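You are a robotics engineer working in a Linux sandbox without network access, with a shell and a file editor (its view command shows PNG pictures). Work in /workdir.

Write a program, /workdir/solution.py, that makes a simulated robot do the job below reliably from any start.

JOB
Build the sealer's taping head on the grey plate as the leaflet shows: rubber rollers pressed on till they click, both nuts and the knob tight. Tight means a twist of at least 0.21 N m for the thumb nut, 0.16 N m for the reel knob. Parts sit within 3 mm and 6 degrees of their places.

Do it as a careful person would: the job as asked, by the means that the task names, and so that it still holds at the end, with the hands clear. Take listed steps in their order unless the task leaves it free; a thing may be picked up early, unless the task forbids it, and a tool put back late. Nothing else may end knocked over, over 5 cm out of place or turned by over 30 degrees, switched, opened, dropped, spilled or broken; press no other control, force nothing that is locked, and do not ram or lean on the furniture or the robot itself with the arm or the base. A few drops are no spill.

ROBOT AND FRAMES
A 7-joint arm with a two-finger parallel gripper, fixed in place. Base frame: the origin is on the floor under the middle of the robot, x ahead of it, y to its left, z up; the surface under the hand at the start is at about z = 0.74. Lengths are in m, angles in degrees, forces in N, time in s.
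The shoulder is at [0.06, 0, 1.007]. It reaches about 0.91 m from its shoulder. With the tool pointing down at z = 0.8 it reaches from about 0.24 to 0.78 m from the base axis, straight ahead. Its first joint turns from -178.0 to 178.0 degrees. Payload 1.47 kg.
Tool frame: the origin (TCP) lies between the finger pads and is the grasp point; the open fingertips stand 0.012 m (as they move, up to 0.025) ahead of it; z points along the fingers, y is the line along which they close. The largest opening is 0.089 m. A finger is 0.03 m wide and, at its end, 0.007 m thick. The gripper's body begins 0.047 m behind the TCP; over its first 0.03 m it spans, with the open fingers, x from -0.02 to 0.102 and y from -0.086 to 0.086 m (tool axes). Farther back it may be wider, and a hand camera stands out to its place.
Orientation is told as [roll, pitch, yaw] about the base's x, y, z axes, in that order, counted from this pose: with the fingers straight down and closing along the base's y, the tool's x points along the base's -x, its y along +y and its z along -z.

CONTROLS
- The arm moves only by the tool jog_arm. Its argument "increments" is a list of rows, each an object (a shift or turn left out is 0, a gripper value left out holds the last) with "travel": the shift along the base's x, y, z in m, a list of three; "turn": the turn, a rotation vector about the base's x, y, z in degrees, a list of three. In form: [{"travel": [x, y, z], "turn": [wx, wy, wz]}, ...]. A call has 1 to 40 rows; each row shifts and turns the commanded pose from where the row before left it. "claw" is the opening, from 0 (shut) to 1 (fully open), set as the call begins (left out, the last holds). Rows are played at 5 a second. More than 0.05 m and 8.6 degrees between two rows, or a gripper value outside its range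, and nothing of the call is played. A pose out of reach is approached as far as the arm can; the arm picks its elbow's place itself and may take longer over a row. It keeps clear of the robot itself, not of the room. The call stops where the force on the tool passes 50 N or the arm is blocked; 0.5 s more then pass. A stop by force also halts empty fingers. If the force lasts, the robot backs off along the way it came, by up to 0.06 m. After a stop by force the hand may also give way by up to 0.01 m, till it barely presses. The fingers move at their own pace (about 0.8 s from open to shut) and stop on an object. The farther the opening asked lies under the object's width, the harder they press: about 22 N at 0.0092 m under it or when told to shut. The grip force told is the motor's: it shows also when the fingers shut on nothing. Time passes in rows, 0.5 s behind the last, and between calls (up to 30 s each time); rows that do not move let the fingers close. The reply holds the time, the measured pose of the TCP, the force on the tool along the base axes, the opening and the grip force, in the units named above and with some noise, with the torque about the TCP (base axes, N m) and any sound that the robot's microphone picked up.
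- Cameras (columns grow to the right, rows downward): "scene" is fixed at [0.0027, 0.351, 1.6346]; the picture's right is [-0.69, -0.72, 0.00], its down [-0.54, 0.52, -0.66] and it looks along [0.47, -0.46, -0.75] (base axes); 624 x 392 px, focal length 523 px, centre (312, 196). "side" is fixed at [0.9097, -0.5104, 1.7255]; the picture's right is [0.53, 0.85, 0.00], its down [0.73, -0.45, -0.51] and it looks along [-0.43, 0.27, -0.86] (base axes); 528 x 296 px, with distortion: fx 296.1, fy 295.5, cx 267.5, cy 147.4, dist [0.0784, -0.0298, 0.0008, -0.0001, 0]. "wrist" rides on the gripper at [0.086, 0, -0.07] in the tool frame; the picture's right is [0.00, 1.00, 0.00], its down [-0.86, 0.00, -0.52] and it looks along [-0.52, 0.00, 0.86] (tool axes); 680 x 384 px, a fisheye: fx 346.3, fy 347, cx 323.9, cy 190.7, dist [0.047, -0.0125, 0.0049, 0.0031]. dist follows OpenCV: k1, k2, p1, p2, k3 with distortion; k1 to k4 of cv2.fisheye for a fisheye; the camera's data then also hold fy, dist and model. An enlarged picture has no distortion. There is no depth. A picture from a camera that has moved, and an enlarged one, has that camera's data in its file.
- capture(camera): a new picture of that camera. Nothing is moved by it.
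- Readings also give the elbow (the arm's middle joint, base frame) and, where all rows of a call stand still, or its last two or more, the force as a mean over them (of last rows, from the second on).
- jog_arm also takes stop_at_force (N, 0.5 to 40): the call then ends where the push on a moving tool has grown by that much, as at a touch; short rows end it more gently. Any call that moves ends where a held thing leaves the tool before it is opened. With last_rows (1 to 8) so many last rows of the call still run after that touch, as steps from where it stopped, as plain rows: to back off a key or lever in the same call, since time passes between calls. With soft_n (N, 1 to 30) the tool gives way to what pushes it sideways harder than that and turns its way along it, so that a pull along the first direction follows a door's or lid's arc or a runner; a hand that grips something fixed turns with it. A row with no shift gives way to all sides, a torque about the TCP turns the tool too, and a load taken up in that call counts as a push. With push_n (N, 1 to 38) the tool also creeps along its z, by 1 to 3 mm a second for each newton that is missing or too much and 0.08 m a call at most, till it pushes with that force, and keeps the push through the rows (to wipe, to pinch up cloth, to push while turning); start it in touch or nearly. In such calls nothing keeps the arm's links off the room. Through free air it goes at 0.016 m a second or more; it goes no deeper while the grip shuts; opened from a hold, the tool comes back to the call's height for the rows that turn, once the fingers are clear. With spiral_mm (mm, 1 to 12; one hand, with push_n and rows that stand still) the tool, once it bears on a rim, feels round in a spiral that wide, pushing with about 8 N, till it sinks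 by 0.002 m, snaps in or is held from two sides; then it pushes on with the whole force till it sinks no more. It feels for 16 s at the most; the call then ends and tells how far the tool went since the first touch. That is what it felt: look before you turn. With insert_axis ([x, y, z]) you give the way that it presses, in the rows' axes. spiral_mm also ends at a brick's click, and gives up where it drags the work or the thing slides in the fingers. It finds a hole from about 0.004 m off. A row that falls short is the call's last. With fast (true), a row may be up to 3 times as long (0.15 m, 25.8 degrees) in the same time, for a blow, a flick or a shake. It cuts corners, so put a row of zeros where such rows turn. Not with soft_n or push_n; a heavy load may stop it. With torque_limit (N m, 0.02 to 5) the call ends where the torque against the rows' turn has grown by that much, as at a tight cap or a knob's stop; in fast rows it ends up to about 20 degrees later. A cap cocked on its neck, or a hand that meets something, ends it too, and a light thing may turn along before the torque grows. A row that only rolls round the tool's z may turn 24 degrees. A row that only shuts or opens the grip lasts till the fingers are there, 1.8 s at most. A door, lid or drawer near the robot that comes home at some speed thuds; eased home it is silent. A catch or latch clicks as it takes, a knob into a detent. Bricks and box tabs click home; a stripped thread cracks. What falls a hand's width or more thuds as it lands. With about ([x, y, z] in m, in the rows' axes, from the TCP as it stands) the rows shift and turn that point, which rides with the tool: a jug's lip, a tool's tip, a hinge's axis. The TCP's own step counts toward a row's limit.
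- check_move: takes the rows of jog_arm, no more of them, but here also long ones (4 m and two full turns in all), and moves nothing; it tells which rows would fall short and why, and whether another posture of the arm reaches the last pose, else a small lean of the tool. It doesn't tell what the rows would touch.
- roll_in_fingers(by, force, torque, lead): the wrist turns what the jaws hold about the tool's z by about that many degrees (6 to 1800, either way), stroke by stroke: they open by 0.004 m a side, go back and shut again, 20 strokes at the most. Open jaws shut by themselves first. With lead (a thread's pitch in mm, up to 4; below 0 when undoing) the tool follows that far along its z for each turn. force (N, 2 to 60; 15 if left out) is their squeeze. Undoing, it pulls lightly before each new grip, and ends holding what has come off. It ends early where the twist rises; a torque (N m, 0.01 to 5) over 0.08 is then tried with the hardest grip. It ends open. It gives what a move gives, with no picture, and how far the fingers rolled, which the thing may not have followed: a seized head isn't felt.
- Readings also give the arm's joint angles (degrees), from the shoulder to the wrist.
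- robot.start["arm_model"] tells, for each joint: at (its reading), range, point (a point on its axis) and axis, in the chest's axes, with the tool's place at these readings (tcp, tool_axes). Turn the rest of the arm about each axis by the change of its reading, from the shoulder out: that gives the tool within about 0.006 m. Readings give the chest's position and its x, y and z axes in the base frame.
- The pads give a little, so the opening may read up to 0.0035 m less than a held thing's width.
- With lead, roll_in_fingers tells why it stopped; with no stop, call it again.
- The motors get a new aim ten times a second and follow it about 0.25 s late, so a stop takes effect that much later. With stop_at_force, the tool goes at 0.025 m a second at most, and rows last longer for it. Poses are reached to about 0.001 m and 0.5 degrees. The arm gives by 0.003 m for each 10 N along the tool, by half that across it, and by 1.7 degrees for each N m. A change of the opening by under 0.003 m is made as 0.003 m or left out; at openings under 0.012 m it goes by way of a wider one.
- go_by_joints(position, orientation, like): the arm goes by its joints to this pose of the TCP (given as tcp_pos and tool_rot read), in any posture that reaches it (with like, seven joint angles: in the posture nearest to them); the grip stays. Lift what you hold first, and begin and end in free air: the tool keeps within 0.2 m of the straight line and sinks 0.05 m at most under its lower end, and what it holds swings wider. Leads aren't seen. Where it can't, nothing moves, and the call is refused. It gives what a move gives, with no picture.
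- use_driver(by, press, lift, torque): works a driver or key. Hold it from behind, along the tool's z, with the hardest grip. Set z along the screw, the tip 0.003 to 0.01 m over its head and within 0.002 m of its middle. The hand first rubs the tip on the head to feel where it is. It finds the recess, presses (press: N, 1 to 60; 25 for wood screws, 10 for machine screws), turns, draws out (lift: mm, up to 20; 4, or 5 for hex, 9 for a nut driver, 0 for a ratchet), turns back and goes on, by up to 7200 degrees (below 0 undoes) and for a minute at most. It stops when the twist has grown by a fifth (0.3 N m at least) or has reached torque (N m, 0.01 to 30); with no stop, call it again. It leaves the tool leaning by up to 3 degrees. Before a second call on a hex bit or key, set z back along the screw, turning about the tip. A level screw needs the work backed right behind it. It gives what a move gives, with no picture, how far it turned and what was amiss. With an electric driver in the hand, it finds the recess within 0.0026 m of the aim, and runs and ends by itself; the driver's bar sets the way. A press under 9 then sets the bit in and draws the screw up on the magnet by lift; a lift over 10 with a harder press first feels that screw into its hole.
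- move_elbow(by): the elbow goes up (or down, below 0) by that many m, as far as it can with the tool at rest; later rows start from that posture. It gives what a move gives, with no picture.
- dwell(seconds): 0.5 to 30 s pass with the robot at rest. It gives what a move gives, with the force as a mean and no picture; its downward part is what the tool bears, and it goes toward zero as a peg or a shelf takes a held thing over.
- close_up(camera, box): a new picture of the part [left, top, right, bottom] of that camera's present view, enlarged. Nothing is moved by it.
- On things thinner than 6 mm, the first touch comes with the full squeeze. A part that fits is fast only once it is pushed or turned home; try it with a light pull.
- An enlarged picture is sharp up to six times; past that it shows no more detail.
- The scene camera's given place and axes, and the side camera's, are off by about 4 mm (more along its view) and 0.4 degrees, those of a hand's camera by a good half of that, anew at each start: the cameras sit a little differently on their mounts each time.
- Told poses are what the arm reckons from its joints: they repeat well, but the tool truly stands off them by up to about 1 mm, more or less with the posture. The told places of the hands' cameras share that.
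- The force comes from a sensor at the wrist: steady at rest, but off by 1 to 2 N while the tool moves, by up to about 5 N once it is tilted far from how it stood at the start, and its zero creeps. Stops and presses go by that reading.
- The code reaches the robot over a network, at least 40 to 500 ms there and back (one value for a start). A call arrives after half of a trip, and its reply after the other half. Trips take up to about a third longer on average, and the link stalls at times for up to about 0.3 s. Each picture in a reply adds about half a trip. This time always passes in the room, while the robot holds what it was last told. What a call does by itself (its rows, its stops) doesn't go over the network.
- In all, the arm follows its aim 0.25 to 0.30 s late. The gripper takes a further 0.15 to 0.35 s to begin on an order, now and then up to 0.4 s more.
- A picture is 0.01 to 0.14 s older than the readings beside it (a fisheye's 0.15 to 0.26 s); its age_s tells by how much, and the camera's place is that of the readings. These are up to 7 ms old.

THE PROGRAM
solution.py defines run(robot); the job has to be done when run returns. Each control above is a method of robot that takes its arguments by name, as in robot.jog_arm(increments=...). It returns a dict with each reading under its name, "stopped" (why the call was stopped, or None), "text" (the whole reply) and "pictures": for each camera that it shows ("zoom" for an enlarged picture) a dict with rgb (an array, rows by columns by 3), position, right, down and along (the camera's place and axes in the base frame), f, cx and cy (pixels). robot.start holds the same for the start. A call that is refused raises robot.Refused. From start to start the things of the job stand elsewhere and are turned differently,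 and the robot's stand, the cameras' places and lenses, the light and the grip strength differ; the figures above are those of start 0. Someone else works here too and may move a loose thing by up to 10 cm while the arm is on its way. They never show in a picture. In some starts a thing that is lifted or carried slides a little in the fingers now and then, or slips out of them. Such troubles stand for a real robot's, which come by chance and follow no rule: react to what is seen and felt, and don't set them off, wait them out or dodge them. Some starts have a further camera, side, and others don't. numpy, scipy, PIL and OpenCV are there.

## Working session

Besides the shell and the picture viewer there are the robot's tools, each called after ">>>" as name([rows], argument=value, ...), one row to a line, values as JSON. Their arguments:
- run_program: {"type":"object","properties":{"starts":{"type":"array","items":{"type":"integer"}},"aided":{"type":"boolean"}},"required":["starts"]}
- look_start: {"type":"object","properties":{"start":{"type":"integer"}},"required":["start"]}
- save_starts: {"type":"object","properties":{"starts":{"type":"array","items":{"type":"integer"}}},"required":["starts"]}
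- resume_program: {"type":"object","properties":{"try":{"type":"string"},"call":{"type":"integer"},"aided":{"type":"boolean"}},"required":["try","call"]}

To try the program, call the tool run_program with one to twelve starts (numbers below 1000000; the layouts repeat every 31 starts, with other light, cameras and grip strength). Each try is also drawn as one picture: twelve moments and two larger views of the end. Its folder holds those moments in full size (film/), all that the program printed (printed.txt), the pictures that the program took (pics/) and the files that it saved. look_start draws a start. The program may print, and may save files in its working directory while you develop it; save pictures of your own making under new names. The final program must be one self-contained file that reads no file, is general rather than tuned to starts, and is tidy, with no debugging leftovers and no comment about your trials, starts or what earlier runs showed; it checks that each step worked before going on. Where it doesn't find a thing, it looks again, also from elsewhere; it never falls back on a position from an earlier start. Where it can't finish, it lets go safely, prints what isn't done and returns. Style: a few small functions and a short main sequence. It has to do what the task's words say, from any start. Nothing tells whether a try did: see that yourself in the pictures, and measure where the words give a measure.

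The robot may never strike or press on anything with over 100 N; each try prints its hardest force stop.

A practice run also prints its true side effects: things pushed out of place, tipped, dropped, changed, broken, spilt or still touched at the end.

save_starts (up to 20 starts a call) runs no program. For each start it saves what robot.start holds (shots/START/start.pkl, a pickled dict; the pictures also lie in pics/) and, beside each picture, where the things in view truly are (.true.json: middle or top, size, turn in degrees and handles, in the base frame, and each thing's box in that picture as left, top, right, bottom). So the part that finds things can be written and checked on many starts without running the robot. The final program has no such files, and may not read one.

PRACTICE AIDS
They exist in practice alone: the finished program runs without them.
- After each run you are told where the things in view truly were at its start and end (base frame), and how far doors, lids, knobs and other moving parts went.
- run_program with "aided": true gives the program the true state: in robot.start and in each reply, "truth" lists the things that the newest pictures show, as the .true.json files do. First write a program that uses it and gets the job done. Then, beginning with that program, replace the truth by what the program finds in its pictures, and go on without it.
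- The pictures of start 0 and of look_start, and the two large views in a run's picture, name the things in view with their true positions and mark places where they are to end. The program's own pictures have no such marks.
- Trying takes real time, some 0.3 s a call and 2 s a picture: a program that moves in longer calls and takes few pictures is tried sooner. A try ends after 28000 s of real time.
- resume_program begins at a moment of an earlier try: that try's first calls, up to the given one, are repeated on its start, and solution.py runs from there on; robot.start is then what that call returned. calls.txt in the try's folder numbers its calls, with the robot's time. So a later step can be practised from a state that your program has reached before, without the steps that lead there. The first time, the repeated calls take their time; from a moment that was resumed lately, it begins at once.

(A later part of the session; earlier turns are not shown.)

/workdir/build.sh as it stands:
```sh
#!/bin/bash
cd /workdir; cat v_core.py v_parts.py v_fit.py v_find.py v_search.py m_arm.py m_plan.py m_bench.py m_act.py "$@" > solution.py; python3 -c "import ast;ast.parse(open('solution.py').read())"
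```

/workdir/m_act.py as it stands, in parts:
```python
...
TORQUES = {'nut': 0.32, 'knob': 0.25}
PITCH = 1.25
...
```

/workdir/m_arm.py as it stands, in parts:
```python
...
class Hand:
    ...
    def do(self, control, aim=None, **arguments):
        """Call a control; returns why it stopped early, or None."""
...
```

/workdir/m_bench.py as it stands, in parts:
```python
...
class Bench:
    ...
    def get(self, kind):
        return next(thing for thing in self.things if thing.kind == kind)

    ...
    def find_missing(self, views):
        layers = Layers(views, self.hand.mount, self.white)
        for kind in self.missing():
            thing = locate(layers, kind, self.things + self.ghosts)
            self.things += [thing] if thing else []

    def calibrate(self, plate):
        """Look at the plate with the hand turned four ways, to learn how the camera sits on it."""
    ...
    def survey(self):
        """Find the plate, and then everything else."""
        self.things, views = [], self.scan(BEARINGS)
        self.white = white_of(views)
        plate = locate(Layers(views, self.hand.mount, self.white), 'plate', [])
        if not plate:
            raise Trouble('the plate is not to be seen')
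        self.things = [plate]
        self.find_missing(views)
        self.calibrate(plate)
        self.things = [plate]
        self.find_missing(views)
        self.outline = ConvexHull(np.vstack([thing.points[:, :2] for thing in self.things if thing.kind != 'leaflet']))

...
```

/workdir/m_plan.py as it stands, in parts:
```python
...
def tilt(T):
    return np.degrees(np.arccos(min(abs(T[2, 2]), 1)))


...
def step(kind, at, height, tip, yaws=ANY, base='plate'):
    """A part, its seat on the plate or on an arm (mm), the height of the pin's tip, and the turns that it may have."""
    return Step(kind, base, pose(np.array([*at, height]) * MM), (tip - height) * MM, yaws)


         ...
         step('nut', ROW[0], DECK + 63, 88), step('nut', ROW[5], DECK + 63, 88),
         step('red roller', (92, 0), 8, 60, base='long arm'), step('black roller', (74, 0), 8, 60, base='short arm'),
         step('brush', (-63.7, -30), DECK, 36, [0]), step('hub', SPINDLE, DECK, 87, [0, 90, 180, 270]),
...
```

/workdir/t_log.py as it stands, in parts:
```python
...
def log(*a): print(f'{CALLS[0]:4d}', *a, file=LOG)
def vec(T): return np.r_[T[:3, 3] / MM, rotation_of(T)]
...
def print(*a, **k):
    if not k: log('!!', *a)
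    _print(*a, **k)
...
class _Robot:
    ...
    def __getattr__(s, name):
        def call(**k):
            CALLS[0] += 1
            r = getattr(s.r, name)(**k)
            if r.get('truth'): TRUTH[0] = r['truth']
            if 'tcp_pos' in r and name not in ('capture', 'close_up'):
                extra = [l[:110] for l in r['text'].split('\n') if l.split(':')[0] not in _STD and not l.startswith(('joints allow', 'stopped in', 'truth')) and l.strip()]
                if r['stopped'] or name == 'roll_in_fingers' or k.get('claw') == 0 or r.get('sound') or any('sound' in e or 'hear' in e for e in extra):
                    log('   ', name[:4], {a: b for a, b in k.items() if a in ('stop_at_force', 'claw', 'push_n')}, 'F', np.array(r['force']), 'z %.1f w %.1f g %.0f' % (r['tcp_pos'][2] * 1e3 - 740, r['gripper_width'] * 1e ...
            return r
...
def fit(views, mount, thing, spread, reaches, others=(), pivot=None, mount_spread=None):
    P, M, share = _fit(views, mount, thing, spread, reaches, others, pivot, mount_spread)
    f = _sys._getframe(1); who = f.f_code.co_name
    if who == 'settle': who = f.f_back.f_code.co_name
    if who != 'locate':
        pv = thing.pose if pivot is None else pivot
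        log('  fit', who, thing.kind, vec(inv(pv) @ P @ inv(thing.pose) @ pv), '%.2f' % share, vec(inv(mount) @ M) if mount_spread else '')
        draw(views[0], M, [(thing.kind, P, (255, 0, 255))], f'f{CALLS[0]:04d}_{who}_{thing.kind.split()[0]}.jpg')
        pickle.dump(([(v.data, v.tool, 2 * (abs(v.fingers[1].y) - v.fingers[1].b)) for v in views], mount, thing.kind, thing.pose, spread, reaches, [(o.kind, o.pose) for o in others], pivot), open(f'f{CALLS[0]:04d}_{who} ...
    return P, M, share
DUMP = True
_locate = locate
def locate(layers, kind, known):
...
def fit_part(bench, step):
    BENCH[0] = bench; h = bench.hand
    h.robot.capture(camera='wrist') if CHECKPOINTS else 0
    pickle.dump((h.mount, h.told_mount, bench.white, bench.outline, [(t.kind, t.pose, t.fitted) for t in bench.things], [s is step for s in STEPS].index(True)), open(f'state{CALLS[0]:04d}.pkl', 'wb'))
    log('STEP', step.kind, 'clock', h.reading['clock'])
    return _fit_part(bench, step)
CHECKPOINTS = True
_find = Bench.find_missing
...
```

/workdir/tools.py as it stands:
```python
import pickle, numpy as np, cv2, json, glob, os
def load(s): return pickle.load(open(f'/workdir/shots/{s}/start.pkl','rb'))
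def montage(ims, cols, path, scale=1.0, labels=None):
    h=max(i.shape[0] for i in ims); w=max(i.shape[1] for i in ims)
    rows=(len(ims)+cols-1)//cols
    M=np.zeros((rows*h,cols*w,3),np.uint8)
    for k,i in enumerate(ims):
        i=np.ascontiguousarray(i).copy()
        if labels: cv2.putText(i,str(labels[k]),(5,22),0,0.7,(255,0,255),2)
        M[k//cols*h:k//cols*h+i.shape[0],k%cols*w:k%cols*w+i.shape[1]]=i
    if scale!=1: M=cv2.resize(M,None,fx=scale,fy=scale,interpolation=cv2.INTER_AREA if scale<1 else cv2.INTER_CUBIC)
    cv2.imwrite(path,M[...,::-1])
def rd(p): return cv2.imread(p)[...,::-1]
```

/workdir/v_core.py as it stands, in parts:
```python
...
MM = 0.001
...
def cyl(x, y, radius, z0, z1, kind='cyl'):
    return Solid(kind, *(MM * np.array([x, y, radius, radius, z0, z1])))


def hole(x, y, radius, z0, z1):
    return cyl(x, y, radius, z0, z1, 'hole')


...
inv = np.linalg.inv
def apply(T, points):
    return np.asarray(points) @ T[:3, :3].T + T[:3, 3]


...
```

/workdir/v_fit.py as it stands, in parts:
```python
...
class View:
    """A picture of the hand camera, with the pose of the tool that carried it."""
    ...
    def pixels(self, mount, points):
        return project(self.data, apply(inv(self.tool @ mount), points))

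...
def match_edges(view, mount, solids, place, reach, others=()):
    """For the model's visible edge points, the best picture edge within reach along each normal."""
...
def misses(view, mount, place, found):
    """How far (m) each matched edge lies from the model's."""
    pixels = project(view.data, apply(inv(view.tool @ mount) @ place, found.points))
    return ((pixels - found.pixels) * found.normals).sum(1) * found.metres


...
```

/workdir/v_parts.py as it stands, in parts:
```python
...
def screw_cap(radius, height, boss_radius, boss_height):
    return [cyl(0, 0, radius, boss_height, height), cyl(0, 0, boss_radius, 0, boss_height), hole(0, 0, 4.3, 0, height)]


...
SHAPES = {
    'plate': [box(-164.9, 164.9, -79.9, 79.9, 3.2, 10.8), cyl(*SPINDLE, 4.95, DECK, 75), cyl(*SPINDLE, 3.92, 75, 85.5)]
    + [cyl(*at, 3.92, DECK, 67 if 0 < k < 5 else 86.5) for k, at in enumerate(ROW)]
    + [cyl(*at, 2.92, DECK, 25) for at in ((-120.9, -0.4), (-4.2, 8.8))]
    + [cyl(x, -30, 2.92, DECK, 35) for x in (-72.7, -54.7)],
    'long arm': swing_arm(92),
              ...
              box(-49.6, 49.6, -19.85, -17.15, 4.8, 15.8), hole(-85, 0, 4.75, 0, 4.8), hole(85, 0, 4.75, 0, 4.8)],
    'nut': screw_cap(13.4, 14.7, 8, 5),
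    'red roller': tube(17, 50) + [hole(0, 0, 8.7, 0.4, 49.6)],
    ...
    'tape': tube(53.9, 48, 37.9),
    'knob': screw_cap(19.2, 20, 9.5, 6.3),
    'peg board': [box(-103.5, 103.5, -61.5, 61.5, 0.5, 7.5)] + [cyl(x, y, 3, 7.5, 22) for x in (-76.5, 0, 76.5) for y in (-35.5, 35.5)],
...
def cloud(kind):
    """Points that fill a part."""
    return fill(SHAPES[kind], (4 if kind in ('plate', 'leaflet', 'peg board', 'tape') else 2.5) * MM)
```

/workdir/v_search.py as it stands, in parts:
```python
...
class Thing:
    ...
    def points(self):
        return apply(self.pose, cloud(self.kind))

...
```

```bash
cd /workdir; cat > sh.sh <<'E'
#!/bin/bash
# compact log
sed -e "s/the push on the tool grew[^\[]*/push /; s/{'stop_at_force': \([0-9]*\)}/s\1/; s/{'claw': 0.0}/shut/; s/ \[\]$//; s/  */ /g; s/\[ /[/g; s/-0\. /0 /g; s/\. / /g; s/look_at_load/load/; s/array//g" "$1/log.txt"
E
chmod +x sh.sh; ./sh.sh runs/017_start0 | cut -c1-230
```

```text
 45 locate short arm [(1.39, ([335 , 63.4, 757.1]), 0), (1.06, ([741.2, -391.8, 769.1]), 0)]
 45 locate spacer [(1.87, ([427.8, 73.8, 768.9]), 0), (1.77, ([650.1, -110.6, 768.9]), 0)]
 45 locate spacer [(1.77, ([650.1, -110.6, 768.9]), 0), (1.32, ([982.7, 138.3, 748.8]), 86)]
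 58 fit calibrate plate [0 -0.8 0 -0.4 0.3 0 ] 0.50 [1.1 0 -3.5 -0.2 0 0 ]
 58 locate spacer [(1.89, ([428.1, 73 , 769 ]), 0), (1.75, ([651.3, -111.6, 769 ]), 0)]
 58 locate spacer [(1.75, ([651.3, -111.6, 769 ]), 0), (1.23, ([954.6, 140.2, 768.9]), 0)]
 59 STEP long arm clock 87.4
 59 TAKE long arm [648.8 160.5 756 ] tilt 0/0 merit 55 [12 40 0 89 0 51 0.]
 64 fit confirm long arm [-0.3 -0.5 0 0 0 0.1] 0.97 
 67 fit confirm long arm [0.2 0.1 0 0 0 -0.1] 0.97 
 70 jog_ shut F [0.4 0.2 0.3] z 59.0 w 18.0 g 22 ['mean force: [0.34, 0.21, 0.35]']
 74 fit load long arm [-0.2 -0.8 -0.2 -0.3 0.2 0.2] 0.88 
 74 fit put_on plate [0 0.1 0 0 0 0 ] 0.68 
 79 fit check_seat long arm [-1.1 0.4 0.4 0 0.2 0.1] 0.96 
 80 STEP short arm clock 148.8
 80 TAKE short arm [334.5 62.3 757.1] tilt 0/0 merit 57 [10 -11 0 162 0 30 103.]
 85 fit confirm short arm [-0.8 -0.9 0 0 0 -0.6] 0.94 
 88 fit confirm short arm [0 -0.4 0 0 0 0.2] 0.97 
 91 jog_ shut F [0 0.1 0.3] z 58.9 w 18.0 g 22 ['mean force: [0.01, 0.13, 0.2]']
 95 fit load short arm [-0.9 -0.8 -0.1 -0.1 0.1 0.2] 0.90 
 95 fit put_on plate [-1.2 -1.2 0 0 0 0.2] 0.72 
 100 fit check_seat short arm [-0.4 1.8 0.3 -0.1 -0.1 -0.2] 0.96 
 101 STEP knurled roller clock 181.4
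 101 TAKE knurled roller [387 -0.8 767.5] tilt 0/0 merit 58 [0 -7 0 158 0 30 -0.]
 106 fit confirm knurled roller [-0.1 -1 0 0 0 0 ] 0.90 
 109 fit confirm knurled roller [-0.2 0.1 0 0 0 0.1] 0.86 
 112 jog_ shut F [0.5 0 0.3] z 57.5 w 22.0 g 22 ['mean force: [0.4, 0.02, 0.25]']
 116 fit load knurled roller [-0.3 -0.8 0 0 0.1 0 ] 0.83 
 116 fit put_on plate [0.6 1 0 0 0 -0.1] 0.93 
 121 fit check_seat knurled roller [1.4 0.1 0.6 -0.3 0.2 0 ] 0.84 
 122 STEP guide roller clock 212.3
 122 TAKE guide roller [673.8 6.8 767.5] tilt 0/0 merit 56 [1 39 0 91 0 50 -29.]
 127 fit confirm guide roller [-0.5 -0.6 0 0 0 -0.1] 1.00 
 130 fit confirm guide roller [0 0.1 0 0 0 0 ] 0.98 
 133 jog_ shut F [0.3 0.1 -0.3] z 57.8 w 18.7 g 22 ['mean force: [0.2, 0.13, -0.31]']
 137 fit load guide roller [-0.2 -0.7 0 -0.1 0 0 ] 0.84 
 137 fit put_on plate [0.1 -0.2 0 0 0 0 ] 0.88 
 142 fit check_seat guide roller [0.5 0 1.1 -0.2 0 0 ] 0.98 
 143 STEP spacer clock 244.1
 143 TAKE spacer [651.3 -111.6 769 ] tilt 0/0 merit 54 [-11 36 0 94 0 49 -101.]
 148 fit confirm spacer [1.1 -0.4 0 0 0 0.1] 1.00 
 151 fit confirm spacer [-0.4 -0.4 0 0 0 0 ] 0.99 
 154 jog_ shut F [0.3 0 0.2] z 60.7 w 16.1 g 22 ['mean force: [0.26, -0.11, 0.2]']
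 158 fit load spacer [0.6 -0.8 0 -0.5 0.1 0 ] 0.88 
 158 fit put_on plate [0.4 0 0 0 0 0 ] 0.96 
 163 fit check_seat spacer [0.1 -0.3 -0.6 0.1 -0.2 0 ] 0.91 
 164 STEP spacer clock 279.9
 164 TAKE spacer [428.1 73 769 ] tilt 0/0 merit 55 [11 0 0 148 0 31 -19.]
 169 fit confirm spacer [0.3 -1.1 0 0 0 0 ] 0.95 
 172 fit confirm spacer [0 0.1 0 0 0 0 ] 0.93 
 175 jog_ shut F [0.3 -0.1 0.7] z 60.7 w 16.1 g 22 ['mean force: [0.21, -0.11, 0.69]']
 179 fit load spacer [-0.2 -0.8 0 0.2 0 0 ] 0.79 
 179 fit put_on plate [-0.2 0.4 0 0 0 0.1] 0.82 
 181 jog_ s10 F [1.1 0.9 0.8] z 72.4 w 16.1 g 22 stopped in row 18: the force on the tool changed by as much as was ask
 184 fit check_seat spacer [0.1 -0.1 -0.1 -0.2 0 0 ] 0.95 
 185 STEP cover clock 312.4
 185 TAKE cover [300.1 -297.1 744.7] tilt 0/0 merit 59 [-51 8 0 148 0 25 31.]
 190 fit confirm cover [-0.8 0 0 0.3 0.1 0 ] 0.93 
 193 fit confirm cover [0.4 -0.3 0 0.2 0 0 ] 0.93 
 196 jog_ shut F [0.1 0.2 0.6] z 25.9 w 40.0 g 22 ['mean force: [0.29, -0.23, 0.75]']
 200 fit load cover [-0.5 -0.7 -0.3 -0.2 0.2 -0.1] 0.89 
 200 fit put_on plate [-0.6 -0.7 0 0 0 0.1] 0.81 
 205 fit check_seat cover [-1.8 -0.7 1.1 0 0.1 0 ] 0.92 
 206 STEP nut clock 342.8
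 206 TAKE nut [357 -486 748.3] tilt 0/0 merit 60 [-59 34 0 104 0 41 1.]
 210 fit confirm nut [-0.5 0 0 0 0 0 ] 0.77 
 213 fit confirm nut [-0.1 -0.2 0 0 0 0 ] 0.73 
 216 jog_ shut F [0.6 0 0.4] z 27.0 w 27.9 g 22 ['mean force: [0.52, -0.01, 0.45]']
 220 fit load nut [-1.3 -0.2 -0.1 0 0 0 ] 0.47 
 220 fit put_on plate [0 -0.8 0 0 0 0 ] 0.52 
 222 jog_ s10 F [0.1 0.2 1.1] z 108.6 w 27.9 g 22 stopped in row 4: the force on the tool changed by as much as was aske
 223 roll {} F [0.3 0.3 0.3] z 104.2 w 41.6 g 0 ['mean force: [0.18, 0.48, 0.36]', 'fingers rolled: 1040.0', 'strokes: 7']
 224 roll {} F [-0.5 0.2 0.3] z 101.1 w 41.6 g 0 ['mean force: [-0.44, 0.25, 0.37]', 'fingers rolled: 900.0', 'strokes: 6']
 225 roll {} F [0 0.3 0.3] z 99.9 w 42.0 g 0 the twist at the wrist rose to the torque asked for ['mean force: [-0.04, 0.24, 0.22]', 'fingers rolled: 260.0', 'strokes: 4']
 228 fit check_seat nut [0.7 -0.7 -0.9 0 0.1 0 ] 0.70 
 229 STEP nut clock 531.9
 229 TAKE nut [691.1 -500.9 748.4] tilt 25/0 merit 52 [-38 69 0 51 -5 35 11.]
 233 fit confirm nut [-0.9 -0.2 0 0 0 0 ] 0.69 
 236 fit confirm nut [-0.2 0 0 0 0 0 ] 0.75 
 239 jog_ shut F [0.3 0.1 -0.8] z 30.0 w 27.5 g 22 ['mean force: [0.4, 0.12, -0.8]']
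 243 fit load nut [-0.8 -0.7 0 0 0 0 ] 0.55 
 245 jog_ s4 F [0.6 0.2 -0.6] z 30.0 w 27.5 g 22 stopped in row 9: the force on the tool changed by as much as was aske
 248 STEP nut clock 568.9
 248 TAKE nut [320 -220 748.4] tilt 0/0 merit 60 [-40 1 0 156 0 23 5.]
 252 fit confirm nut [-0.4 -1.6 0 0 0 0 ] 0.69 
 255 fit confirm nut [-0.5 -0.1 0 0 0 0 ] 0.68 
 258 jog_ shut F [-0.1 0 0.3] z 27.4 w 27.5 g 22 ['mean force: [-0.06, 0.03, 0.24]']
 262 fit load nut [-0.6 -0.1 0 0 0 0 ] 0.48 
 262 fit put_on plate [-0.3 0.3 0 0 0 0 ] 0.69 
 264 jog_ s10 F [-0.1 0.6 0.5] z 109.0 w 27.5 g 22 stopped in row 5: the force on the tool changed by as much as was aske
 265 roll {} F [-0.1 0.2 0.3] z 106.1 w 42.0 g 0 ['mean force: [-0.08, 0.29, 0.23]', 'fingers rolled: 1090.0', 'strokes: 7']
 266 roll {} F [0.3 0.2 -0.4] z 104.1 w 42.0 g 0 ['mean force: [0.03, 0.19, -0.22]', 'fingers rolled: 910.0', 'strokes: 6']
 267 roll {} F [-0.3 0.4 -0.3] z 103.7 w 42.0 g 0 the twist at the wrist rose to the torque asked for ['mean force: [-0.24, 0.25, -0.35]', 'fingers rolled: 183.0', 'strokes: 4']
 270 fit check_seat nut [0 -0.7 -1.6 0.1 0 0 ] 0.72 
 271 STEP red roller clock 755.0
 271 TAKE red roller [526.2 265.5 756.9] tilt 30/90 merit 42 [32 56 0 64 -5 89 -9.]
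 275 fit confirm red roller [-0.2 -0.7 0.3 -0.3 0.4 0.2] 1.00 
 278 fit confirm red roller [0 -0.1 0.3 0.2 -0.2 0 ] 1.00 
 281 jog_ shut F [0.1 -0.5 0.3] z 29.9 w 34.1 g 22 ['mean force: [0.05, -0.48, 0.29]']
 286 fit load red roller [0.5 -0.7 0 0.1 -0.3 0.3] 0.93 
 288 jog_ s4 F [0.6 -0.6 -1.7] z 42.2 w 34.1 g 22 stopped in row 10: the force on the tool changed by as much as was ask
 291 STEP red roller clock 788.9
 291 TAKE red roller [380 -445 765.1] tilt 0/0 merit 60 [-54 28 0 110 0 42 6.]
 296 fit confirm red roller [0 -0.8 0 0 0 0 ] 1.00 
 299 fit confirm red roller [0 0.3 0 -0.1 0 0.1] 0.95 
 302 jog_ shut F [0.8 0 0.4] z 49.9 w 34.1 g 22 ['mean force: [0.6, 0.08, 0.23]']
 306 fit load red roller [-0.4 -0.6 -0.1 0 0 0 ] 0.93 
 306 fit put_on long arm [-1.4 0.6 0 0 0 0.7] 0.86 
 308 jog_ s10 F [-0.5 0.1 1 ] z 70.5 w 34.1 g 22 stopped in row 13: the force on the tool changed by as much as was ask
 309 jog_ s32 F [-7.1 1.9 18.4] z 66.3 w 34.1 g 22 ['heard: snap']
 312 fit check_seat red roller [0.6 -1.6 -0.9 0 0.1 0 ] 0.98 
 313 STEP black roller clock 821.0
 313 TAKE black roller [321.8 -115.2 756.1] tilt 32/88 merit 42 [-42 -6 0 166 67 35 37.]
 318 fit confirm black roller [0.1 -0.6 1.8 -1 1.2 1 ] 0.99 
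 321 fit confirm black roller [-0.2 0 -0.1 0 0 0 ] 0.98 
 324 jog_ shut F [0.1 0.6 -0.8] z 29.8 w 34.1 g 22 ['mean force: [0.03, 0.63, -0.83]']
 329 fit load black roller [0.2 -0.7 0.2 0 0.1 0 ] 0.85 
 331 jog_ s4 F [0.6 -1.1 -1.9] z 43.1 w 34.1 g 22 stopped in row 10: the force on the tool changed by as much as was ask
 334 STEP black roller clock 855.4
 334 TAKE black roller [380 -445 765.1] tilt 0/0 merit 60 [-54 28 0 110 0 42 6.]
 339 fit confirm black roller [0.2 -1.8 0 0 0 0 ] 0.99 
 342 fit confirm black roller [-1.8 1.9 0 0 0 0 ] 0.01 
 355 locate black roller [(2.5, ([306.3, -382.6, 765 ]), 0), (1.03, ([311.8, -384.1, 755.9]), 86)]
 355 !! trouble: the black roller is not where it was
 357 STEP black roller clock 886.1
 357 TAKE black roller [306.3 -382.6 765 ] tilt 0/0 merit 60 [-57 14 0 132 0 34 3.]
 361 fit confirm black roller [-1.1 -0.8 0 0 0 0 ] 1.00 
 364 fit confirm black roller [0.6 0.5 0 0 0 0.2] 0.94 
 367 jog_ shut F [-0.3 0.4 0.2] z 49.7 w 33.7 g 22 ['mean force: [-0.18, 0.35, 0.14]']
 371 fit load black roller [-0.9 -0.7 -0.1 0.1 0.1 0 ] 0.91 
 371 fit put_on short arm [0.3 1 0 0 0 0.7] 0.96 
 373 jog_ s10 F [-0.3 0.3 0.9] z 70.2 w 33.7 g 22 stopped in row 13: the force on the tool changed by as much as was ask
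 374 jog_ s32 F [-9.5 4.5 24.5] z 68.7 w 33.7 g 22 ['heard: snap']
 377 fit check_seat black roller [-0.4 -1.8 -1 0 0.1 0 ] 0.96 
 378 STEP brush clock 917.2
 378 TAKE brush [613.4 -204 764.2] tilt 0/0 merit 45 [-20 34 0 100 0 46 -4.]
 383 fit confirm brush [-0.7 -0.2 0 0 0 -1 ] 0.75 
 386 fit confirm brush [-0.1 0.1 0 0 0 -0.1] 0.68 
 389 jog_ shut F [-0.4 0.2 0.6] z 49.8 w 34.1 g 22 ['mean force: [-0.43, 0.24, 0.48]']
 393 fit load brush [-0.5 -0.8 0 -0.1 -0.1 0.1] 0.55 
 393 fit put_on plate [0.9 1.7 0 0 0 0 ] 0.45 
 398 fit check_seat brush [-0.3 -0.1 0.5 -0.1 -0.1 -0.3] 0.71 
 399 STEP hub clock 946.9
 399 TAKE hub [542.6 -453.3 758.2] tilt 0/0 merit 58 [-43 48 0 73 0 60 -27.]
 404 fit confirm hub [-0.9 -0.3 0 0 0 0.1] 0.86 
 407 fit confirm hub [0 -0.1 0 0 -0.1 0 ] 0.86 
 410 jog_ shut F [-0.4 0.2 0.4] z 71.9 w 21.6 g 22 ['mean force: [-0.4, 0.15, 0.37]']
 414 fit load hub [-0.6 -0.8 -0.1 -0.1 0 0 ] 0.75 
 414 fit put_on plate [0.5 -1.1 0 0 0 -0.1] 0.88 
 419 fit check_seat hub [-0.2 -0.3 0.2 0.1 0.1 -0.2] 0.88 
 420 STEP tape clock 979.5
 420 TAKE tape [429.8 -648.6 764 ] tilt 5/0 merit 58 [-62 60 0 54 -4 63 45.]
 425 fit confirm tape [-0.6 0.5 0 0 0 1.5] 0.99 
 428 fit confirm tape [0.5 -0.4 0 0 -0.1 -1.1] 0.96 
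 431 jog_ shut F [-0.5 0 0.1] z 55.2 w 18.7 g 22 ['mean force: [-0.29, 0.0, 0.32]']
 435 fit load tape [-0.6 -0.5 0 0.1 -0.1 -0.1] 0.91 
 437 jog_ s4 F [-0.6 -0.1 -1.6] z 55.6 w 18.7 g 22 stopped in row 9: the force on the tool changed by as much as was aske
 440 STEP tape clock 1017.2
 440 TAKE tape [620 -85 764.] tilt 0/0 merit 44 [-6 37 0 95 0 49 -126.]
 444 fit confirm tape [1.5 -1.4 0 0 0 -0.2] 0.98 
 447 fit confirm tape [-0.3 -0.1 0 0 0 0 ] 0.98 
 450 jog_ shut F [-0.9 0.1 0.4] z 54.8 w 18.7 g 22 ['mean force: [-0.82, 0.15, 0.35]']
 454 fit load tape [-0.7 -0.7 -0.1 -0.1 0 -0.1] 0.92 
 454 fit put_on plate [0 0.3 0 0 0 0 ] 0.68 
 459 fit check_seat tape [1.6 -0.4 0.6 -0.2 0 0 ] 0.98 
 460 STEP knob clock 1050.5
 460 TAKE knob [415.4 -532.6 751.9] tilt 0/0 merit 60 [-56 47 0 82 0 51 4.]
 465 fit confirm knob [0.3 -0.2 0 0 0 0 ] 0.47 
 468 fit confirm knob [0 0.2 0 0 0 0 ] 0.50 
 471 jog_ shut F [-0.8 0 0.2] z 28.7 w 39.6 g 22 ['mean force: [-0.72, 0.01, 0.12]']
 475 fit load knob [-0.5 -0.4 0 -0.1 0.1 0 ] 0.36 
 475 fit put_on plate [-0.1 0 0 0 0 0 ] 0.77 
 477 jog_ s10 F [-0.2 -0.1 0.8] z 112.4 w 39.6 g 22 stopped in row 4: the force on the tool changed by as much as was aske
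 478 roll {} F [-0.3 0.5 0 ] z 109.4 w 58.7 g 0 ['mean force: [-0.34, 0.62, 0.02]', 'fingers rolled: 1060.0', 'strokes: 7']
 479 roll {} F [-0.1 0.4 0.5] z 107.3 w 58.7 g 0 ['mean force: [-0.16, 0.28, 0.38]', 'fingers rolled: 930.0', 'strokes: 6']
 480 roll {} F [-0.3 0.4 0 ] z 107.4 w 59.6 g 0 the twist at the wrist rose to the torque asked for ['mean force: [-0.17, 0.43, 0.1]', 'fingers rolled: 134.0', 'strokes: 3']
 483 fit check_seat knob [-1.4 0.1 3.7 0 -0.2 0 ] 0.55 
 484 !! the taping head is built
```

View /workdir/runs/017_start0/film.png

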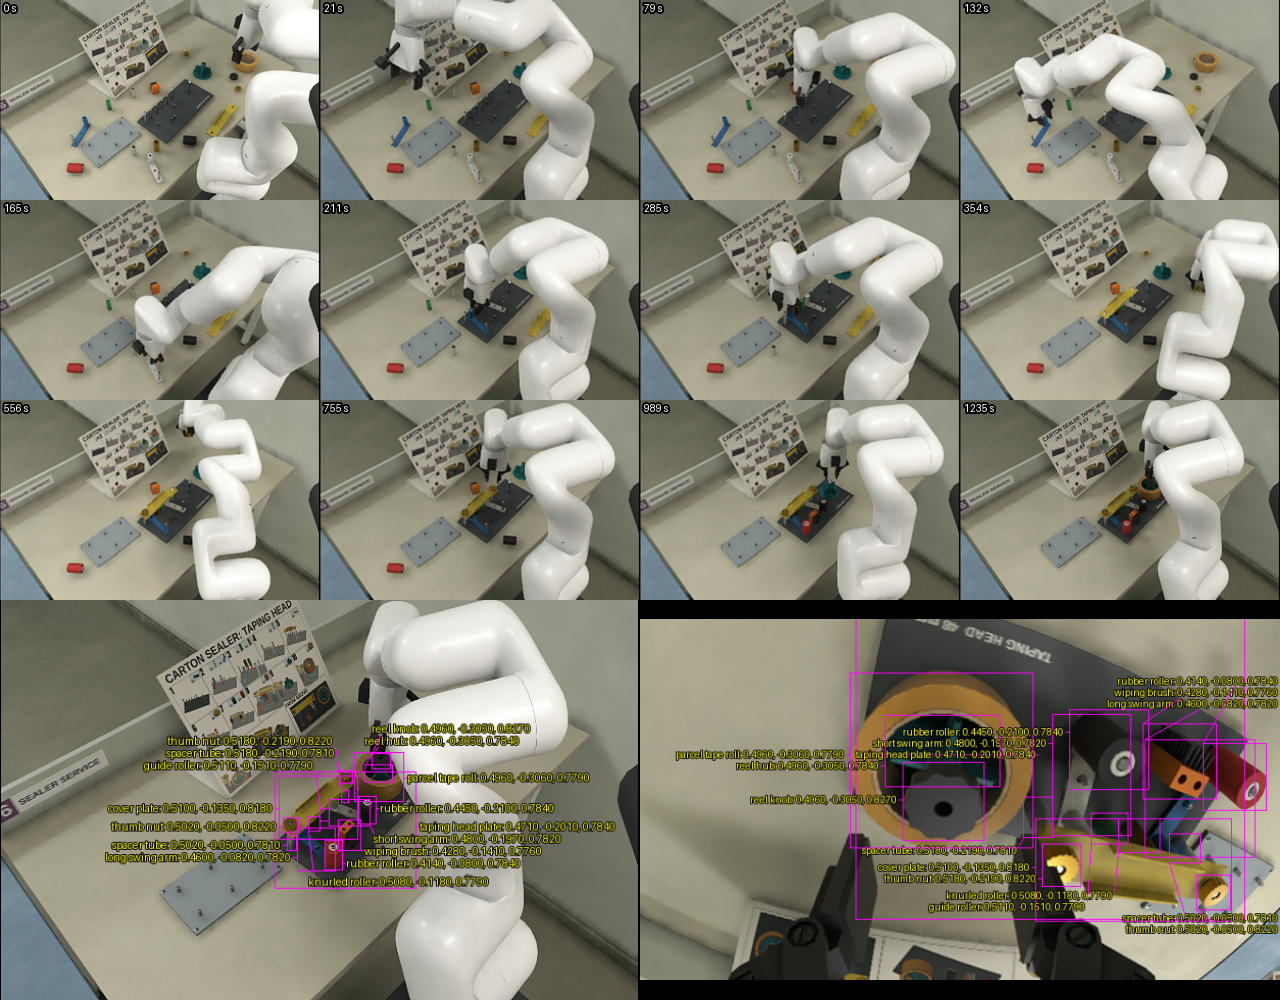

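```bash
cd /workdir
python3 - <<'E'
import sys; sys.path.insert(0,'/workdir')
from tools import *
R='/workdir/runs/017_start0/'
print(os.listdir(R+'pics')[:6], len(os.listdir(R+'pics')))
ims=[]
for f in ('f0213_confirm_nut','f0220_look_at_load_nut','f0228_check_seat_nut','f0468_confirm_knob','f0475_look_at_load_knob','f0483_check_seat_knob'):
    raw=pickle.load(open(R+f+'.pkl','rb'))[0][0][0]['rgb']; im=rd(R+f+'.jpg'); print(raw.shape)
    ims+= [cv2.resize(np.ascontiguousarray(im),(440,440),interpolation=cv2.INTER_AREA)]
montage(ims,3,'/workdir/tmp/a.png')
E
```

```text
['024_wrist.json', '277_zoom.json', '316_zoom.json', '462_wrist.png', '282_wrist.json', '101_zoom.json'] 240
(680, 680, 3)
(680, 680, 3)
(680, 680, 3)
(680, 680, 3)
(680, 680, 3)
(680, 680, 3)
```

View /workdir/tmp/a.png

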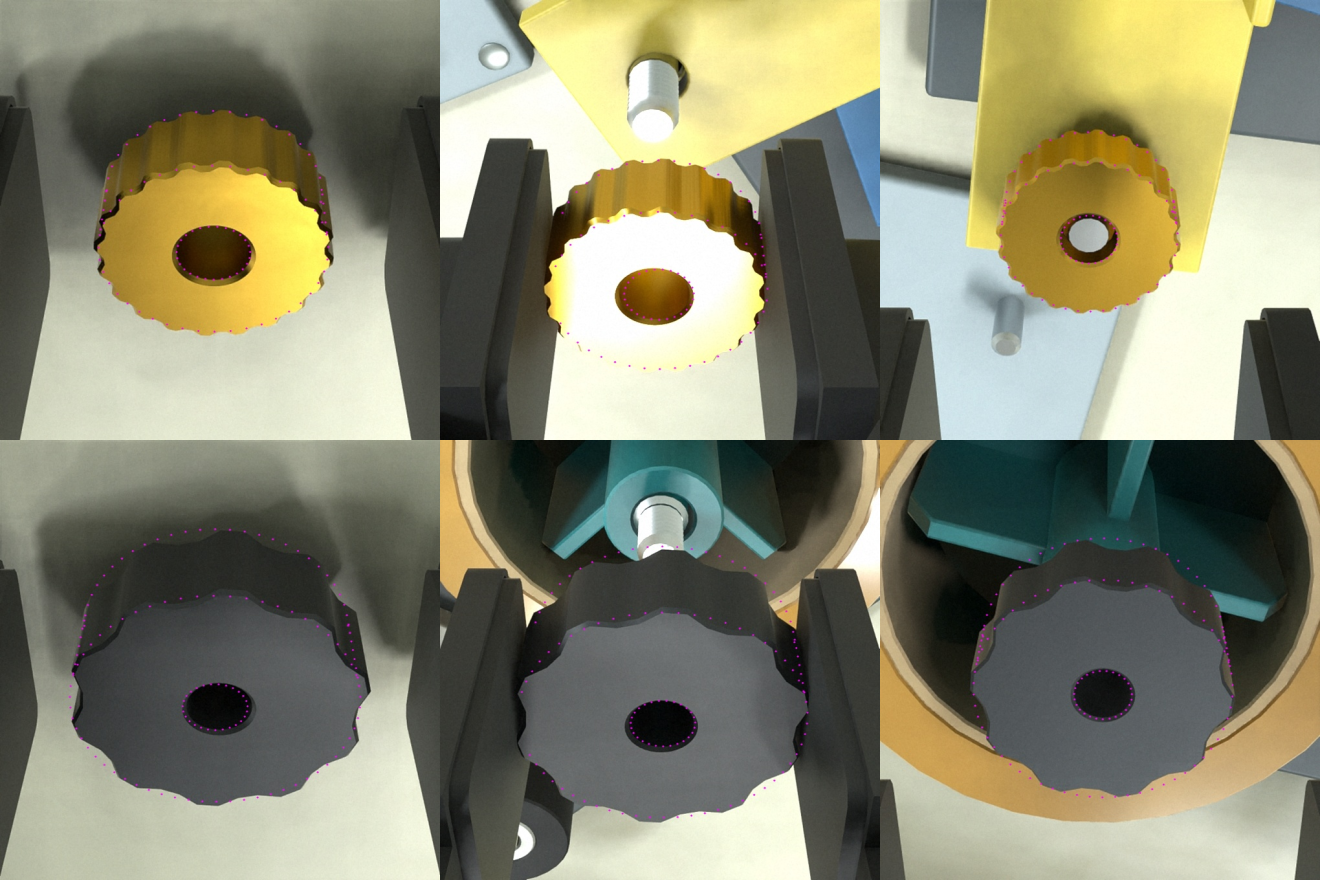

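```bash
cd /workdir && cat >> off.py <<'E'
def dump(path):
    V,M,kind,P,spread,reaches,others,pivot=pickle.load(open(path,'rb'))
    return [View(*v) for v in V],M,Thing(kind,P),spread,reaches,[Thing(*o) for o in others],pivot
E
cat > tmp/d1.py <<'E'
import sys; sys.path.insert(0,'/workdir')
from off import *
from scipy.optimize import least_squares
print([(t['name'],t['size']) for t in json.load(open('shots/0/pics/000_scene.true.json'))['things'] if t['name'] in('reel knob','thumb nut','rubber roller')])
for kind,x0,files in (('knob',[19.0,7.5,20.0,4.75],['f0465_confirm_knob','f0468_confirm_knob']),('nut',[13.5,5,14.7,4.75],['f0210_confirm_nut','f0213_confirm_nut','f0236_confirm_nut','f0255_confirm_nut'])):
  for f in files:
    V,M,t,sp,re,ot,pv=dump(f'runs/017_start0/{f}.pkl'); v=V[0]
    R,z0,H,b=x0; SHAPES[kind]=[cyl(0,0,R,z0,H),hole(0,0,b,0,H)]
    P,_,sh=fit(V,M,t,(4,4,.01,.01,.01,.01),(3,2,1.5))
    m=match_edges(v,M,SHAPES[kind],P,.0016); e=misses(v,M,P,m)/MM
    r=np.hypot(*m.points[:,:2].T)/MM; z=m.points[:,2]/MM
    out=np.sign(((v.pixels(M,apply(P,m.points*[1.01,1.01,1]))-v.pixels(M,apply(P,m.points)))*m.normals).sum(1))
    g=m.weights>.2
    print(f,'%.2f'%sh,*['%s %.2f(%d)'%(n,np.mean((-e*out)[s&g]),(s&g).sum()) for n,s in (('top',(r>8)&(z>H-.1)),('bottom',(r>8)&(z<z0+.1)),('bore',r<8))])
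E
python3 tmp/d1.py
```

```text
[('rubber roller', [0.034, 0.034, 0.05]), ('rubber roller', [0.034, 0.034, 0.05]), ('thumb nut', [0.028, 0.028, 0.015]), ('thumb nut', [0.028, 0.028, 0.015]), ('reel knob', [0.04, 0.04, 0.02])]
f0465_confirm_knob 0.49 top -0.02(47) bottom 0.19(23) bore -0.05(39)
f0468_confirm_knob 0.55 top -0.03(51) bottom 0.49(21) bore 0.04(39)
f0210_confirm_nut 0.77 top -0.05(39) bottom 0.14(20) bore 0.06(39)
f0213_confirm_nut 0.76 top -0.06(41) bottom 0.18(20) bore 0.11(39)
f0236_confirm_nut 0.77 top -0.02(35) bottom -0.05(23) bore -0.05(38)
f0255_confirm_nut 0.78 top -0.10(38) bottom 0.34(19) bore 0.14(39)
```

```bash
cd /workdir && python3 - <<'E'
s=open('v_parts.py').read()
s=s.replace("hole(0, 0, 4.3, 0, height)]","hole(0, 0, 4.77, 0, height)]").replace("screw_cap(13.4, 14.7, 8, 5)","screw_cap(13.5, 14.7, 8, 4.7)").replace("screw_cap(19.2, 20, 9.5, 6.3)","screw_cap(19, 20, 9.5, 7)")
open('v_parts.py','w').write(s)
s=open('m_bench.py').read()
s=s.replace("""        self.things = [plate]
        self.find_missing(views)
        self.calibrate(plate)
        self.things = [plate]
""","""        self.things = [plate]
        self.calibrate(plate)
""")
open('m_bench.py','w').write(s)
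s=open('m_plan.py').read()
s=s.replace("step('red roller', (92, 0), 8,","step('red roller', (92, 0), 7.3,").replace("step('black roller', (74, 0), 8,","step('black roller', (74, 0), 7.3,")
open('m_plan.py','w').write(s)
s=open('t_log.py').read()
s=s.replace("log('STEP', step.kind, 'clock', h.reading['clock'])","log('STEP', step.kind, 'clock %.0f wall %.0f cpu %.0f' % (h.reading['clock'], _time.time() - T0, _time.process_time()))")
s=s.replace("DUMP = True\n","""DUMP = True; T0 = _time.time()
NAMES={'taping head plate':'plate','long swing arm':'long arm','short swing arm':'short arm','spacer tube':'spacer','wiping brush':'brush','cover plate':'cover','reel hub':'hub','parcel tape roll':'tape','thumb nut':'nut','reel knob':'knob'}
def versus(kind, P):
    T = [t for t in TRUTH[0] or [] if NAMES.get(t['name'], t['name']) == kind or t['name'] == 'rubber roller' and kind in ('red roller', 'black roller')]
    if not T: return ''
    c = apply(P, (cloud(kind).min(0) + cloud(kind).max(0)) / 2); t = min(T, key=lambda t: np.linalg.norm(c - t['centre'])); d = (t['centre'] - c) / MM
    return f"TRUE {d} tilt {t['tilt']}/{tilt(P):.0f}" if abs(d).max() > 2.2 or abs(min(t['tilt'], 180 - t['tilt']) - tilt(P)) > 2 else ''
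""")
s=s.replace("vec(inv(mount) @ M) if mount_spread else '')","vec(inv(mount) @ M) if mount_spread else '', versus(thing.kind, P))")
s=s.replace("'truth')) and l.strip()]","'truth', 'mean force', 'strokes')) and l.strip()]")
s=s.replace("r.get('sound') or any('sound' in e or 'hear' in e for e in extra)","r.get('heard')")
s=s.replace("CHECKPOINTS = True","CHECKPOINTS = False")
s+="""
import os as _os
def _skip(bench, kind): bench.hand.do('roll_in_fingers', by=360, force=20, torque=TORQUES[kind], lead=PITCH)
"""
open('t_log.py','w').write(s)
E
echo "tighten = _skip" > t_skip.py; ./build.sh t_log.py t_skip.py
```

```text
(no output)
```

>>> run_program(starts=[94,104,101,108], aided=true)

```text
start 94: the program ran to its end; ended at 658 s after 399 calls; force stops 0; side effects: head black roller is still touched; picture: runs/018_start94/film.png
truly, at the start (base frame, m): taping head plate middle [0.475, 0.295, 0.784], turned -49.0 degrees; long swing arm middle [0.157, 0.563, 0.77], turned 126.0 degrees; short swing arm middle [0.123, 0.457, 0.77], turned 124.0 degrees; knurled roller middle [0.262, 0.473, 0.767], turned 148.0 degrees; guide roller middle [0.334, 0.546, 0.775], turned -81.0 degrees; spacer tube middle [0.576, 0.391, 0.769], turned 117.0 degrees; spacer tube middle [0.191, 0.421, 0.769], turned -45.0 degrees; wiping brush middle [0.271, 0.406, 0.764], turned -124.0 degrees; cover plate middle [0.399, 0.17, 0.748], turned -42.0 degrees; reel hub middle [0.763, 0.298, 0.772], turned -45.0 degrees; parcel tape roll middle [0.667, 0.054, 0.764], turned -59.0 degrees; rubber roller middle [0.455, 0.551, 0.757], turned -80.0 degrees; rubber roller middle [0.06, 0.535, 0.757], turned 9.0 degrees; thumb nut middle [0.835, -0.039, 0.747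], turned 124.0 degrees; thumb nut middle [0.723, 0.166, 0.747], turned -6.0 degrees; reel knob middle [0.753, -0.027, 0.75], turned 84.0 degrees
truly, at the end (base frame, m): taping head plate middle [0.475, 0.295, 0.784], turned -49.0 degrees; long swing arm middle [0.396, 0.386, 0.782], turned -147.0 degrees; short swing arm middle [0.48, 0.303, 0.782], turned -127.0 degrees; knurled roller middle [0.457, 0.385, 0.779], turned -112.0 degrees; guide roller middle [0.479, 0.359, 0.779], turned 20.0 degrees; spacer tube middle [0.413, 0.436, 0.781], turned 127.0 degrees; spacer tube middle [0.523, 0.307, 0.781], turned -170.0 degrees; wiping brush middle [0.271, 0.406, 0.764], turned -124.0 degrees; cover plate middle [0.468, 0.373, 0.818], turned 131.0 degrees; reel hub middle [0.763, 0.298, 0.772], turned -45.0 degrees; parcel tape roll middle [0.667, 0.054, 0.764], turned -59.0 degrees; rubber roller middle [0.358, 0.361, 0.784], turned -104.0 degrees; rubber roller middle [0.06, 0.535, 0.872], turned -178.0 degrees; thumb nut middle [0.523, 0.307, 0.828], turned -176.0 degrees; thumb nut middle [0.412, 0.436, 0.828], turned 48.0 degrees; reel knob middle [0.753, -0.027, 0.75], turned 84.0 degrees
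trouble: the nut is not where it was
trouble: go_by_joints was refused: it found no way there; nothing moved
trouble: go_by_joints was refused: it found no way there; nothing moved
trouble: go_by_joints was refused: it found no way there; nothing moved
trouble: go_by_joints was refused: it found no way there; nothing moved
trouble: go_by_joints was refused: it found no way there; nothing moved
trouble: go_by_joints was refused: it found no way there; nothing moved
trouble: go_by_joints was refused: it found no way there; nothing moved
trouble: go_by_joints was refused: it found no way there; nothing moved
trouble: go_by_joints was refused: it found no way there; nothing moved
trouble: go_by_joints was refused: it found no way there; nothing moved
trouble: go_by_joints was refused: it found no way there; nothing moved
trouble: go_by_joints was refused: it found no way there; nothing moved
not done: black roller, brush, hub, tape, knob

start 104: the program ran to its end; ended at 495 s after 268 calls; force stops 7, the hardest at 76 N; side effects: none; picture: runs/018_start104/film.png
truly, at the start (base frame, m): taping head plate middle [0.538, -0.127, 0.784], turned -85.0 degrees; long swing arm middle [0.354, 0.322, 0.77], turned 5.0 degrees; short swing arm middle [0.394, 0.242, 0.77], turned -128.0 degrees; knurled roller middle [0.288, 0.071, 0.767], turned 110.0 degrees; guide roller middle [0.441, 0.187, 0.75], turned -87.0 degrees; spacer tube middle [0.407, 0.052, 0.769], turned 88.0 degrees; spacer tube middle [0.505, 0.061, 0.754], turned 174.0 degrees; wiping brush middle [0.353, 0.06, 0.764], turned -42.0 degrees; cover plate middle [0.362, -0.167, 0.748], turned 90.0 degrees; reel hub middle [0.587, -0.394, 0.772], turned -95.0 degrees; parcel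 tape roll middle [0.603, -0.523, 0.764], turned 90.0 degrees; rubber roller middle [0.654, 0.126, 0.757], turned -149.0 degrees; rubber roller middle [0.67, 0.305, 0.757], turned -110.0 degrees; thumb nut middle [0.378, -0.472, 0.747], turned -106.0 degrees; thumb nut middle [0.498, -0.365, 0.747], turned -166.0 degrees; reel knob middle [0.436, -0.582, 0.75], turned -75.0 degrees
truly, at the end (base frame, m): taping head plate middle [0.538, -0.127, 0.784], turned -85.0 degrees; long swing arm middle [0.528, -0.007, 0.782], turned 176.0 degrees; short swing arm middle [0.547, -0.122, 0.782], turned -163.0 degrees; knurled roller middle [0.577, -0.043, 0.779], turned -5.0 degrees; guide roller middle [0.58, -0.077, 0.779], turned -157.0 degrees; spacer tube middle [0.571, 0.024, 0.781], turned 48.0 degrees; spacer tube middle [0.505, 0.062, 0.754], turned 174.0 degrees; wiping brush middle [0.353, 0.06, 0.764], turned -42.0 degrees; cover plate middle [0.362, -0.167, 0.748], turned 90.0 degrees; reel hub middle [0.587, -0.394, 0.772], turned -95.0 degrees; parcel tape roll middle [0.603, -0.523, 0.764], turned 90.0 degrees; rubber roller middle [0.654, 0.126, 0.757], turned -149.0 degrees; rubber roller middle [0.67, 0.305, 0.757], turned -110.0 degrees; thumb nut middle [0.378, -0.472, 0.747], turned -106.0 degrees; thumb nut middle [0.498, -0.365, 0.747], turned -166.0 degrees; reel knob middle [0.436, -0.582, 0.75], turned -75.0 degrees
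trouble: stopped in row 5: the held thing left the tool; the commanded pose is now the measured one
trouble: stopped in row 4: the force on the tool changed by as much as was asked; the commanded pose now lies on the row's line, as far along as the tool got
trouble: stopped in row 4: the held thing left the tool; the commanded pose is now the measured one
trouble: the force on the tool passed its limit at 57 N (the readings are from after the stop); the commanded pose is now the measured one
trouble: the force on the tool passed its limit at 66 N (the readings are from after the stop); the commanded pose is now the measured one
trouble: the arm fell short
trouble: the force on the tool passed its limit at 76 N (the readings are from after the stop); the commanded pose is now the measured one
trouble: the force on the tool passed its limit at 75 N (the readings are from after the stop); the commanded pose is now the measured one
trouble: the arm fell short
trouble: the force on the tool passed its limit at 74 N (the readings are from after the stop); the commanded pose is now the measured one
trouble: the force on the tool passed its limit at 72 N (the readings are from after the stop); the commanded pose is now the measured one
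trouble: the force on the tool passed its limit at 61 N (the readings are from after the stop); the commanded pose is now the measured one
not done: spacer, cover, nut, nut, red roller, black roller, brush, hub, tape, knob

start 101: the program ran to its end; ended at 1206 s after 562 calls; force stops 0; side effects: none; picture: runs/018_start101/film.png
truly, at the start (base frame, m): taping head plate middle [0.533, 0.352, 0.784], turned -61.0 degrees; long swing arm middle [0.292, 0.811, 0.77], turned 100.0 degrees; short swing arm middle [0.098, 0.489, 0.77], turned 98.0 degrees; knurled roller middle [0.211, 0.369, 0.767], turned -172.0 degrees; guide roller middle [0.184, 0.59, 0.767], turned -40.0 degrees; spacer tube middle [0.115, 0.398, 0.769], turned 150.0 degrees; spacer tube middle [0.372, 0.612, 0.777], turned -14.0 degrees; wiping brush middle [0.3, 0.429, 0.764], turned 70.0 degrees; cover plate middle [0.378, 0.23, 0.748], turned 153.0 degrees; reel hub middle [0.659, 0.118, 0.772], turned 144.0 degrees; parcel tape roll middle [0.868, 0.032, 0.764], turned -53.0 degrees; rubber roller middle [0.413, 0.702, 0.757], turned -100.0 degrees; rubber roller middle [0.206, 0.752, 0.757], turned -89.0 degrees; thumb nut middle [0.72, 0.211, 0.747], turned -114.0 degrees; thumb nut middle [0.525, 0.127, 0.747], turned -163.0 degrees; reel knob middle [0.549, 0.037, 0.75], turned -137.0 degrees
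truly, at the end (base frame, m): taping head plate middle [0.534, 0.353, 0.784], turned -61.0 degrees; long swing arm middle [0.475, 0.459, 0.782], turned -160.0 degrees; short swing arm middle [0.54, 0.361, 0.782], turned -140.0 degrees; knurled roller middle [0.535, 0.445, 0.779], turned -143.0 degrees; guide roller middle [0.551, 0.415, 0.779], turned -26.0 degrees; spacer tube middle [0.585, 0.356, 0.781], turned 149.0 degrees; spacer tube middle [0.502, 0.504, 0.781], turned 60.0 degrees; wiping brush middle [0.47, 0.391, 0.776], turned -61.0 degrees; cover plate middle [0.543, 0.43, 0.818], turned -61.0 degrees; reel hub middle [0.599, 0.268, 0.784], turned 119.0 degrees; parcel tape roll middle [0.6, 0.268, 0.779], turned -111.0 degrees; rubber roller middle [0.432, 0.443, 0.784], turned -105.0 degrees; rubber roller middle [0.512, 0.338, 0.784], turned 124.0 degrees; thumb nut middle [0.502, 0.504, 0.828], turned -71.0 degrees; thumb nut middle [0.584, 0.355, 0.829], turned -118.0 degrees; reel knob middle [0.623, 0.261, 0.808], turned -76.0 degrees
trouble: the black roller does not go on
the taping head is built

start 108: the program ran to its end; ended at 574 s after 362 calls; force stops 0; side effects: head spacer1 is still touched; picture: runs/018_start108/film.png
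truly, at the start (base frame, m): taping head plate middle [0.539, 0.161, 0.784], turned 133.0 degrees; long swing arm middle [0.261, 0.602, 0.77], turned 134.0 degrees; short swing arm middle [0.293, 0.272, 0.77], turned 147.0 degrees; knurled roller middle [0.554, 0.331, 0.767], turned 53.0 degrees; guide roller middle [0.17, 0.446, 0.767], turned -179.0 degrees; spacer tube middle [0.454, 0.522, 0.748], turned -46.0 degrees; spacer tube middle [0.632, 0.263, 0.769], turned 41.0 degrees; wiping brush middle [0.231, 0.391, 0.764], turned -122.0 degrees; cover plate middle [0.712, 0.266, 0.748], turned -40.0 degrees; reel hub middle [0.797, -0.002, 0.772], turned -62.0 degrees; parcel tape roll middle [0.926, -0.096, 0.764], turned 71.0 degrees; rubber roller middle [0.369, 0.462, 0.765], turned 175.0 degrees; rubber roller middle [0.385, 0.091, 0.757], turned 168.0 degrees; thumb nut middle [0.619, -0.117, 0.747], turned 122.0 degrees; thumb nut middle [0.858, 0.18, 0.747], turned 55.0 degrees; reel knob middle [0.7, -0.085, 0.75], turned 173.0 degrees
truly, at the end (base frame, m): taping head plate middle [0.539, 0.161, 0.784], turned 133.0 degrees; long swing arm middle [0.621, 0.072, 0.782], turned 34.0 degrees; short swing arm middle [0.535, 0.151, 0.782], turned 55.0 degrees; knurled roller middle [0.56, 0.071, 0.779], turned -24.0 degrees; guide roller middle [0.537, 0.096, 0.779], turned -167.0 degrees; spacer tube middle [0.246, 0.56, 0.862], turned -29.0 degrees; spacer tube middle [0.606, 0.021, 0.781], turned -97.0 degrees; wiping brush middle [0.231, 0.391, 0.764], turned -122.0 degrees; cover plate middle [0.712, 0.266, 0.748], turned -40.0 degrees; reel hub middle [0.797, -0.002, 0.772], turned -62.0 degrees; parcel tape roll middle [0.926, -0.096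, 0.764], turned 71.0 degrees; rubber roller middle [0.369, 0.462, 0.765], turned 175.0 degrees; rubber roller middle [0.385, 0.091, 0.757], turned 168.0 degrees; thumb nut middle [0.619, -0.117, 0.747], turned 122.0 degrees; thumb nut middle [0.858, 0.18, 0.747], turned 55.0 degrees; reel knob middle [0.7, -0.085, 0.75], turned 173.0 degrees
trouble: the short arm does not go on
trouble: the held thing left the tool; the commanded pose is now the measured one
trouble: stopped in row 5: the held thing left the tool; the commanded pose is now the measured one
trouble: the spacer is not where it was
trouble: go_by_joints was refused: it found no way there; nothing moved
trouble: go_by_joints was refused: it found no way there; nothing moved
trouble: go_by_joints was refused: it found no way there; nothing moved
trouble: go_by_joints was refused: it found no way there; nothing moved
trouble: go_by_joints was refused: it found no way there; nothing moved
trouble: go_by_joints was refused: it found no way there; nothing moved
trouble: go_by_joints was refused: it found no way there; nothing moved
trouble: go_by_joints was refused: it found no way there; nothing moved
trouble: go_by_joints was refused: it found no way there; nothing moved
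trouble: go_by_joints was refused: it found no way there; nothing moved
not done: spacer, cover, nut, nut, red roller, black roller, brush, hub, tape, knob
```

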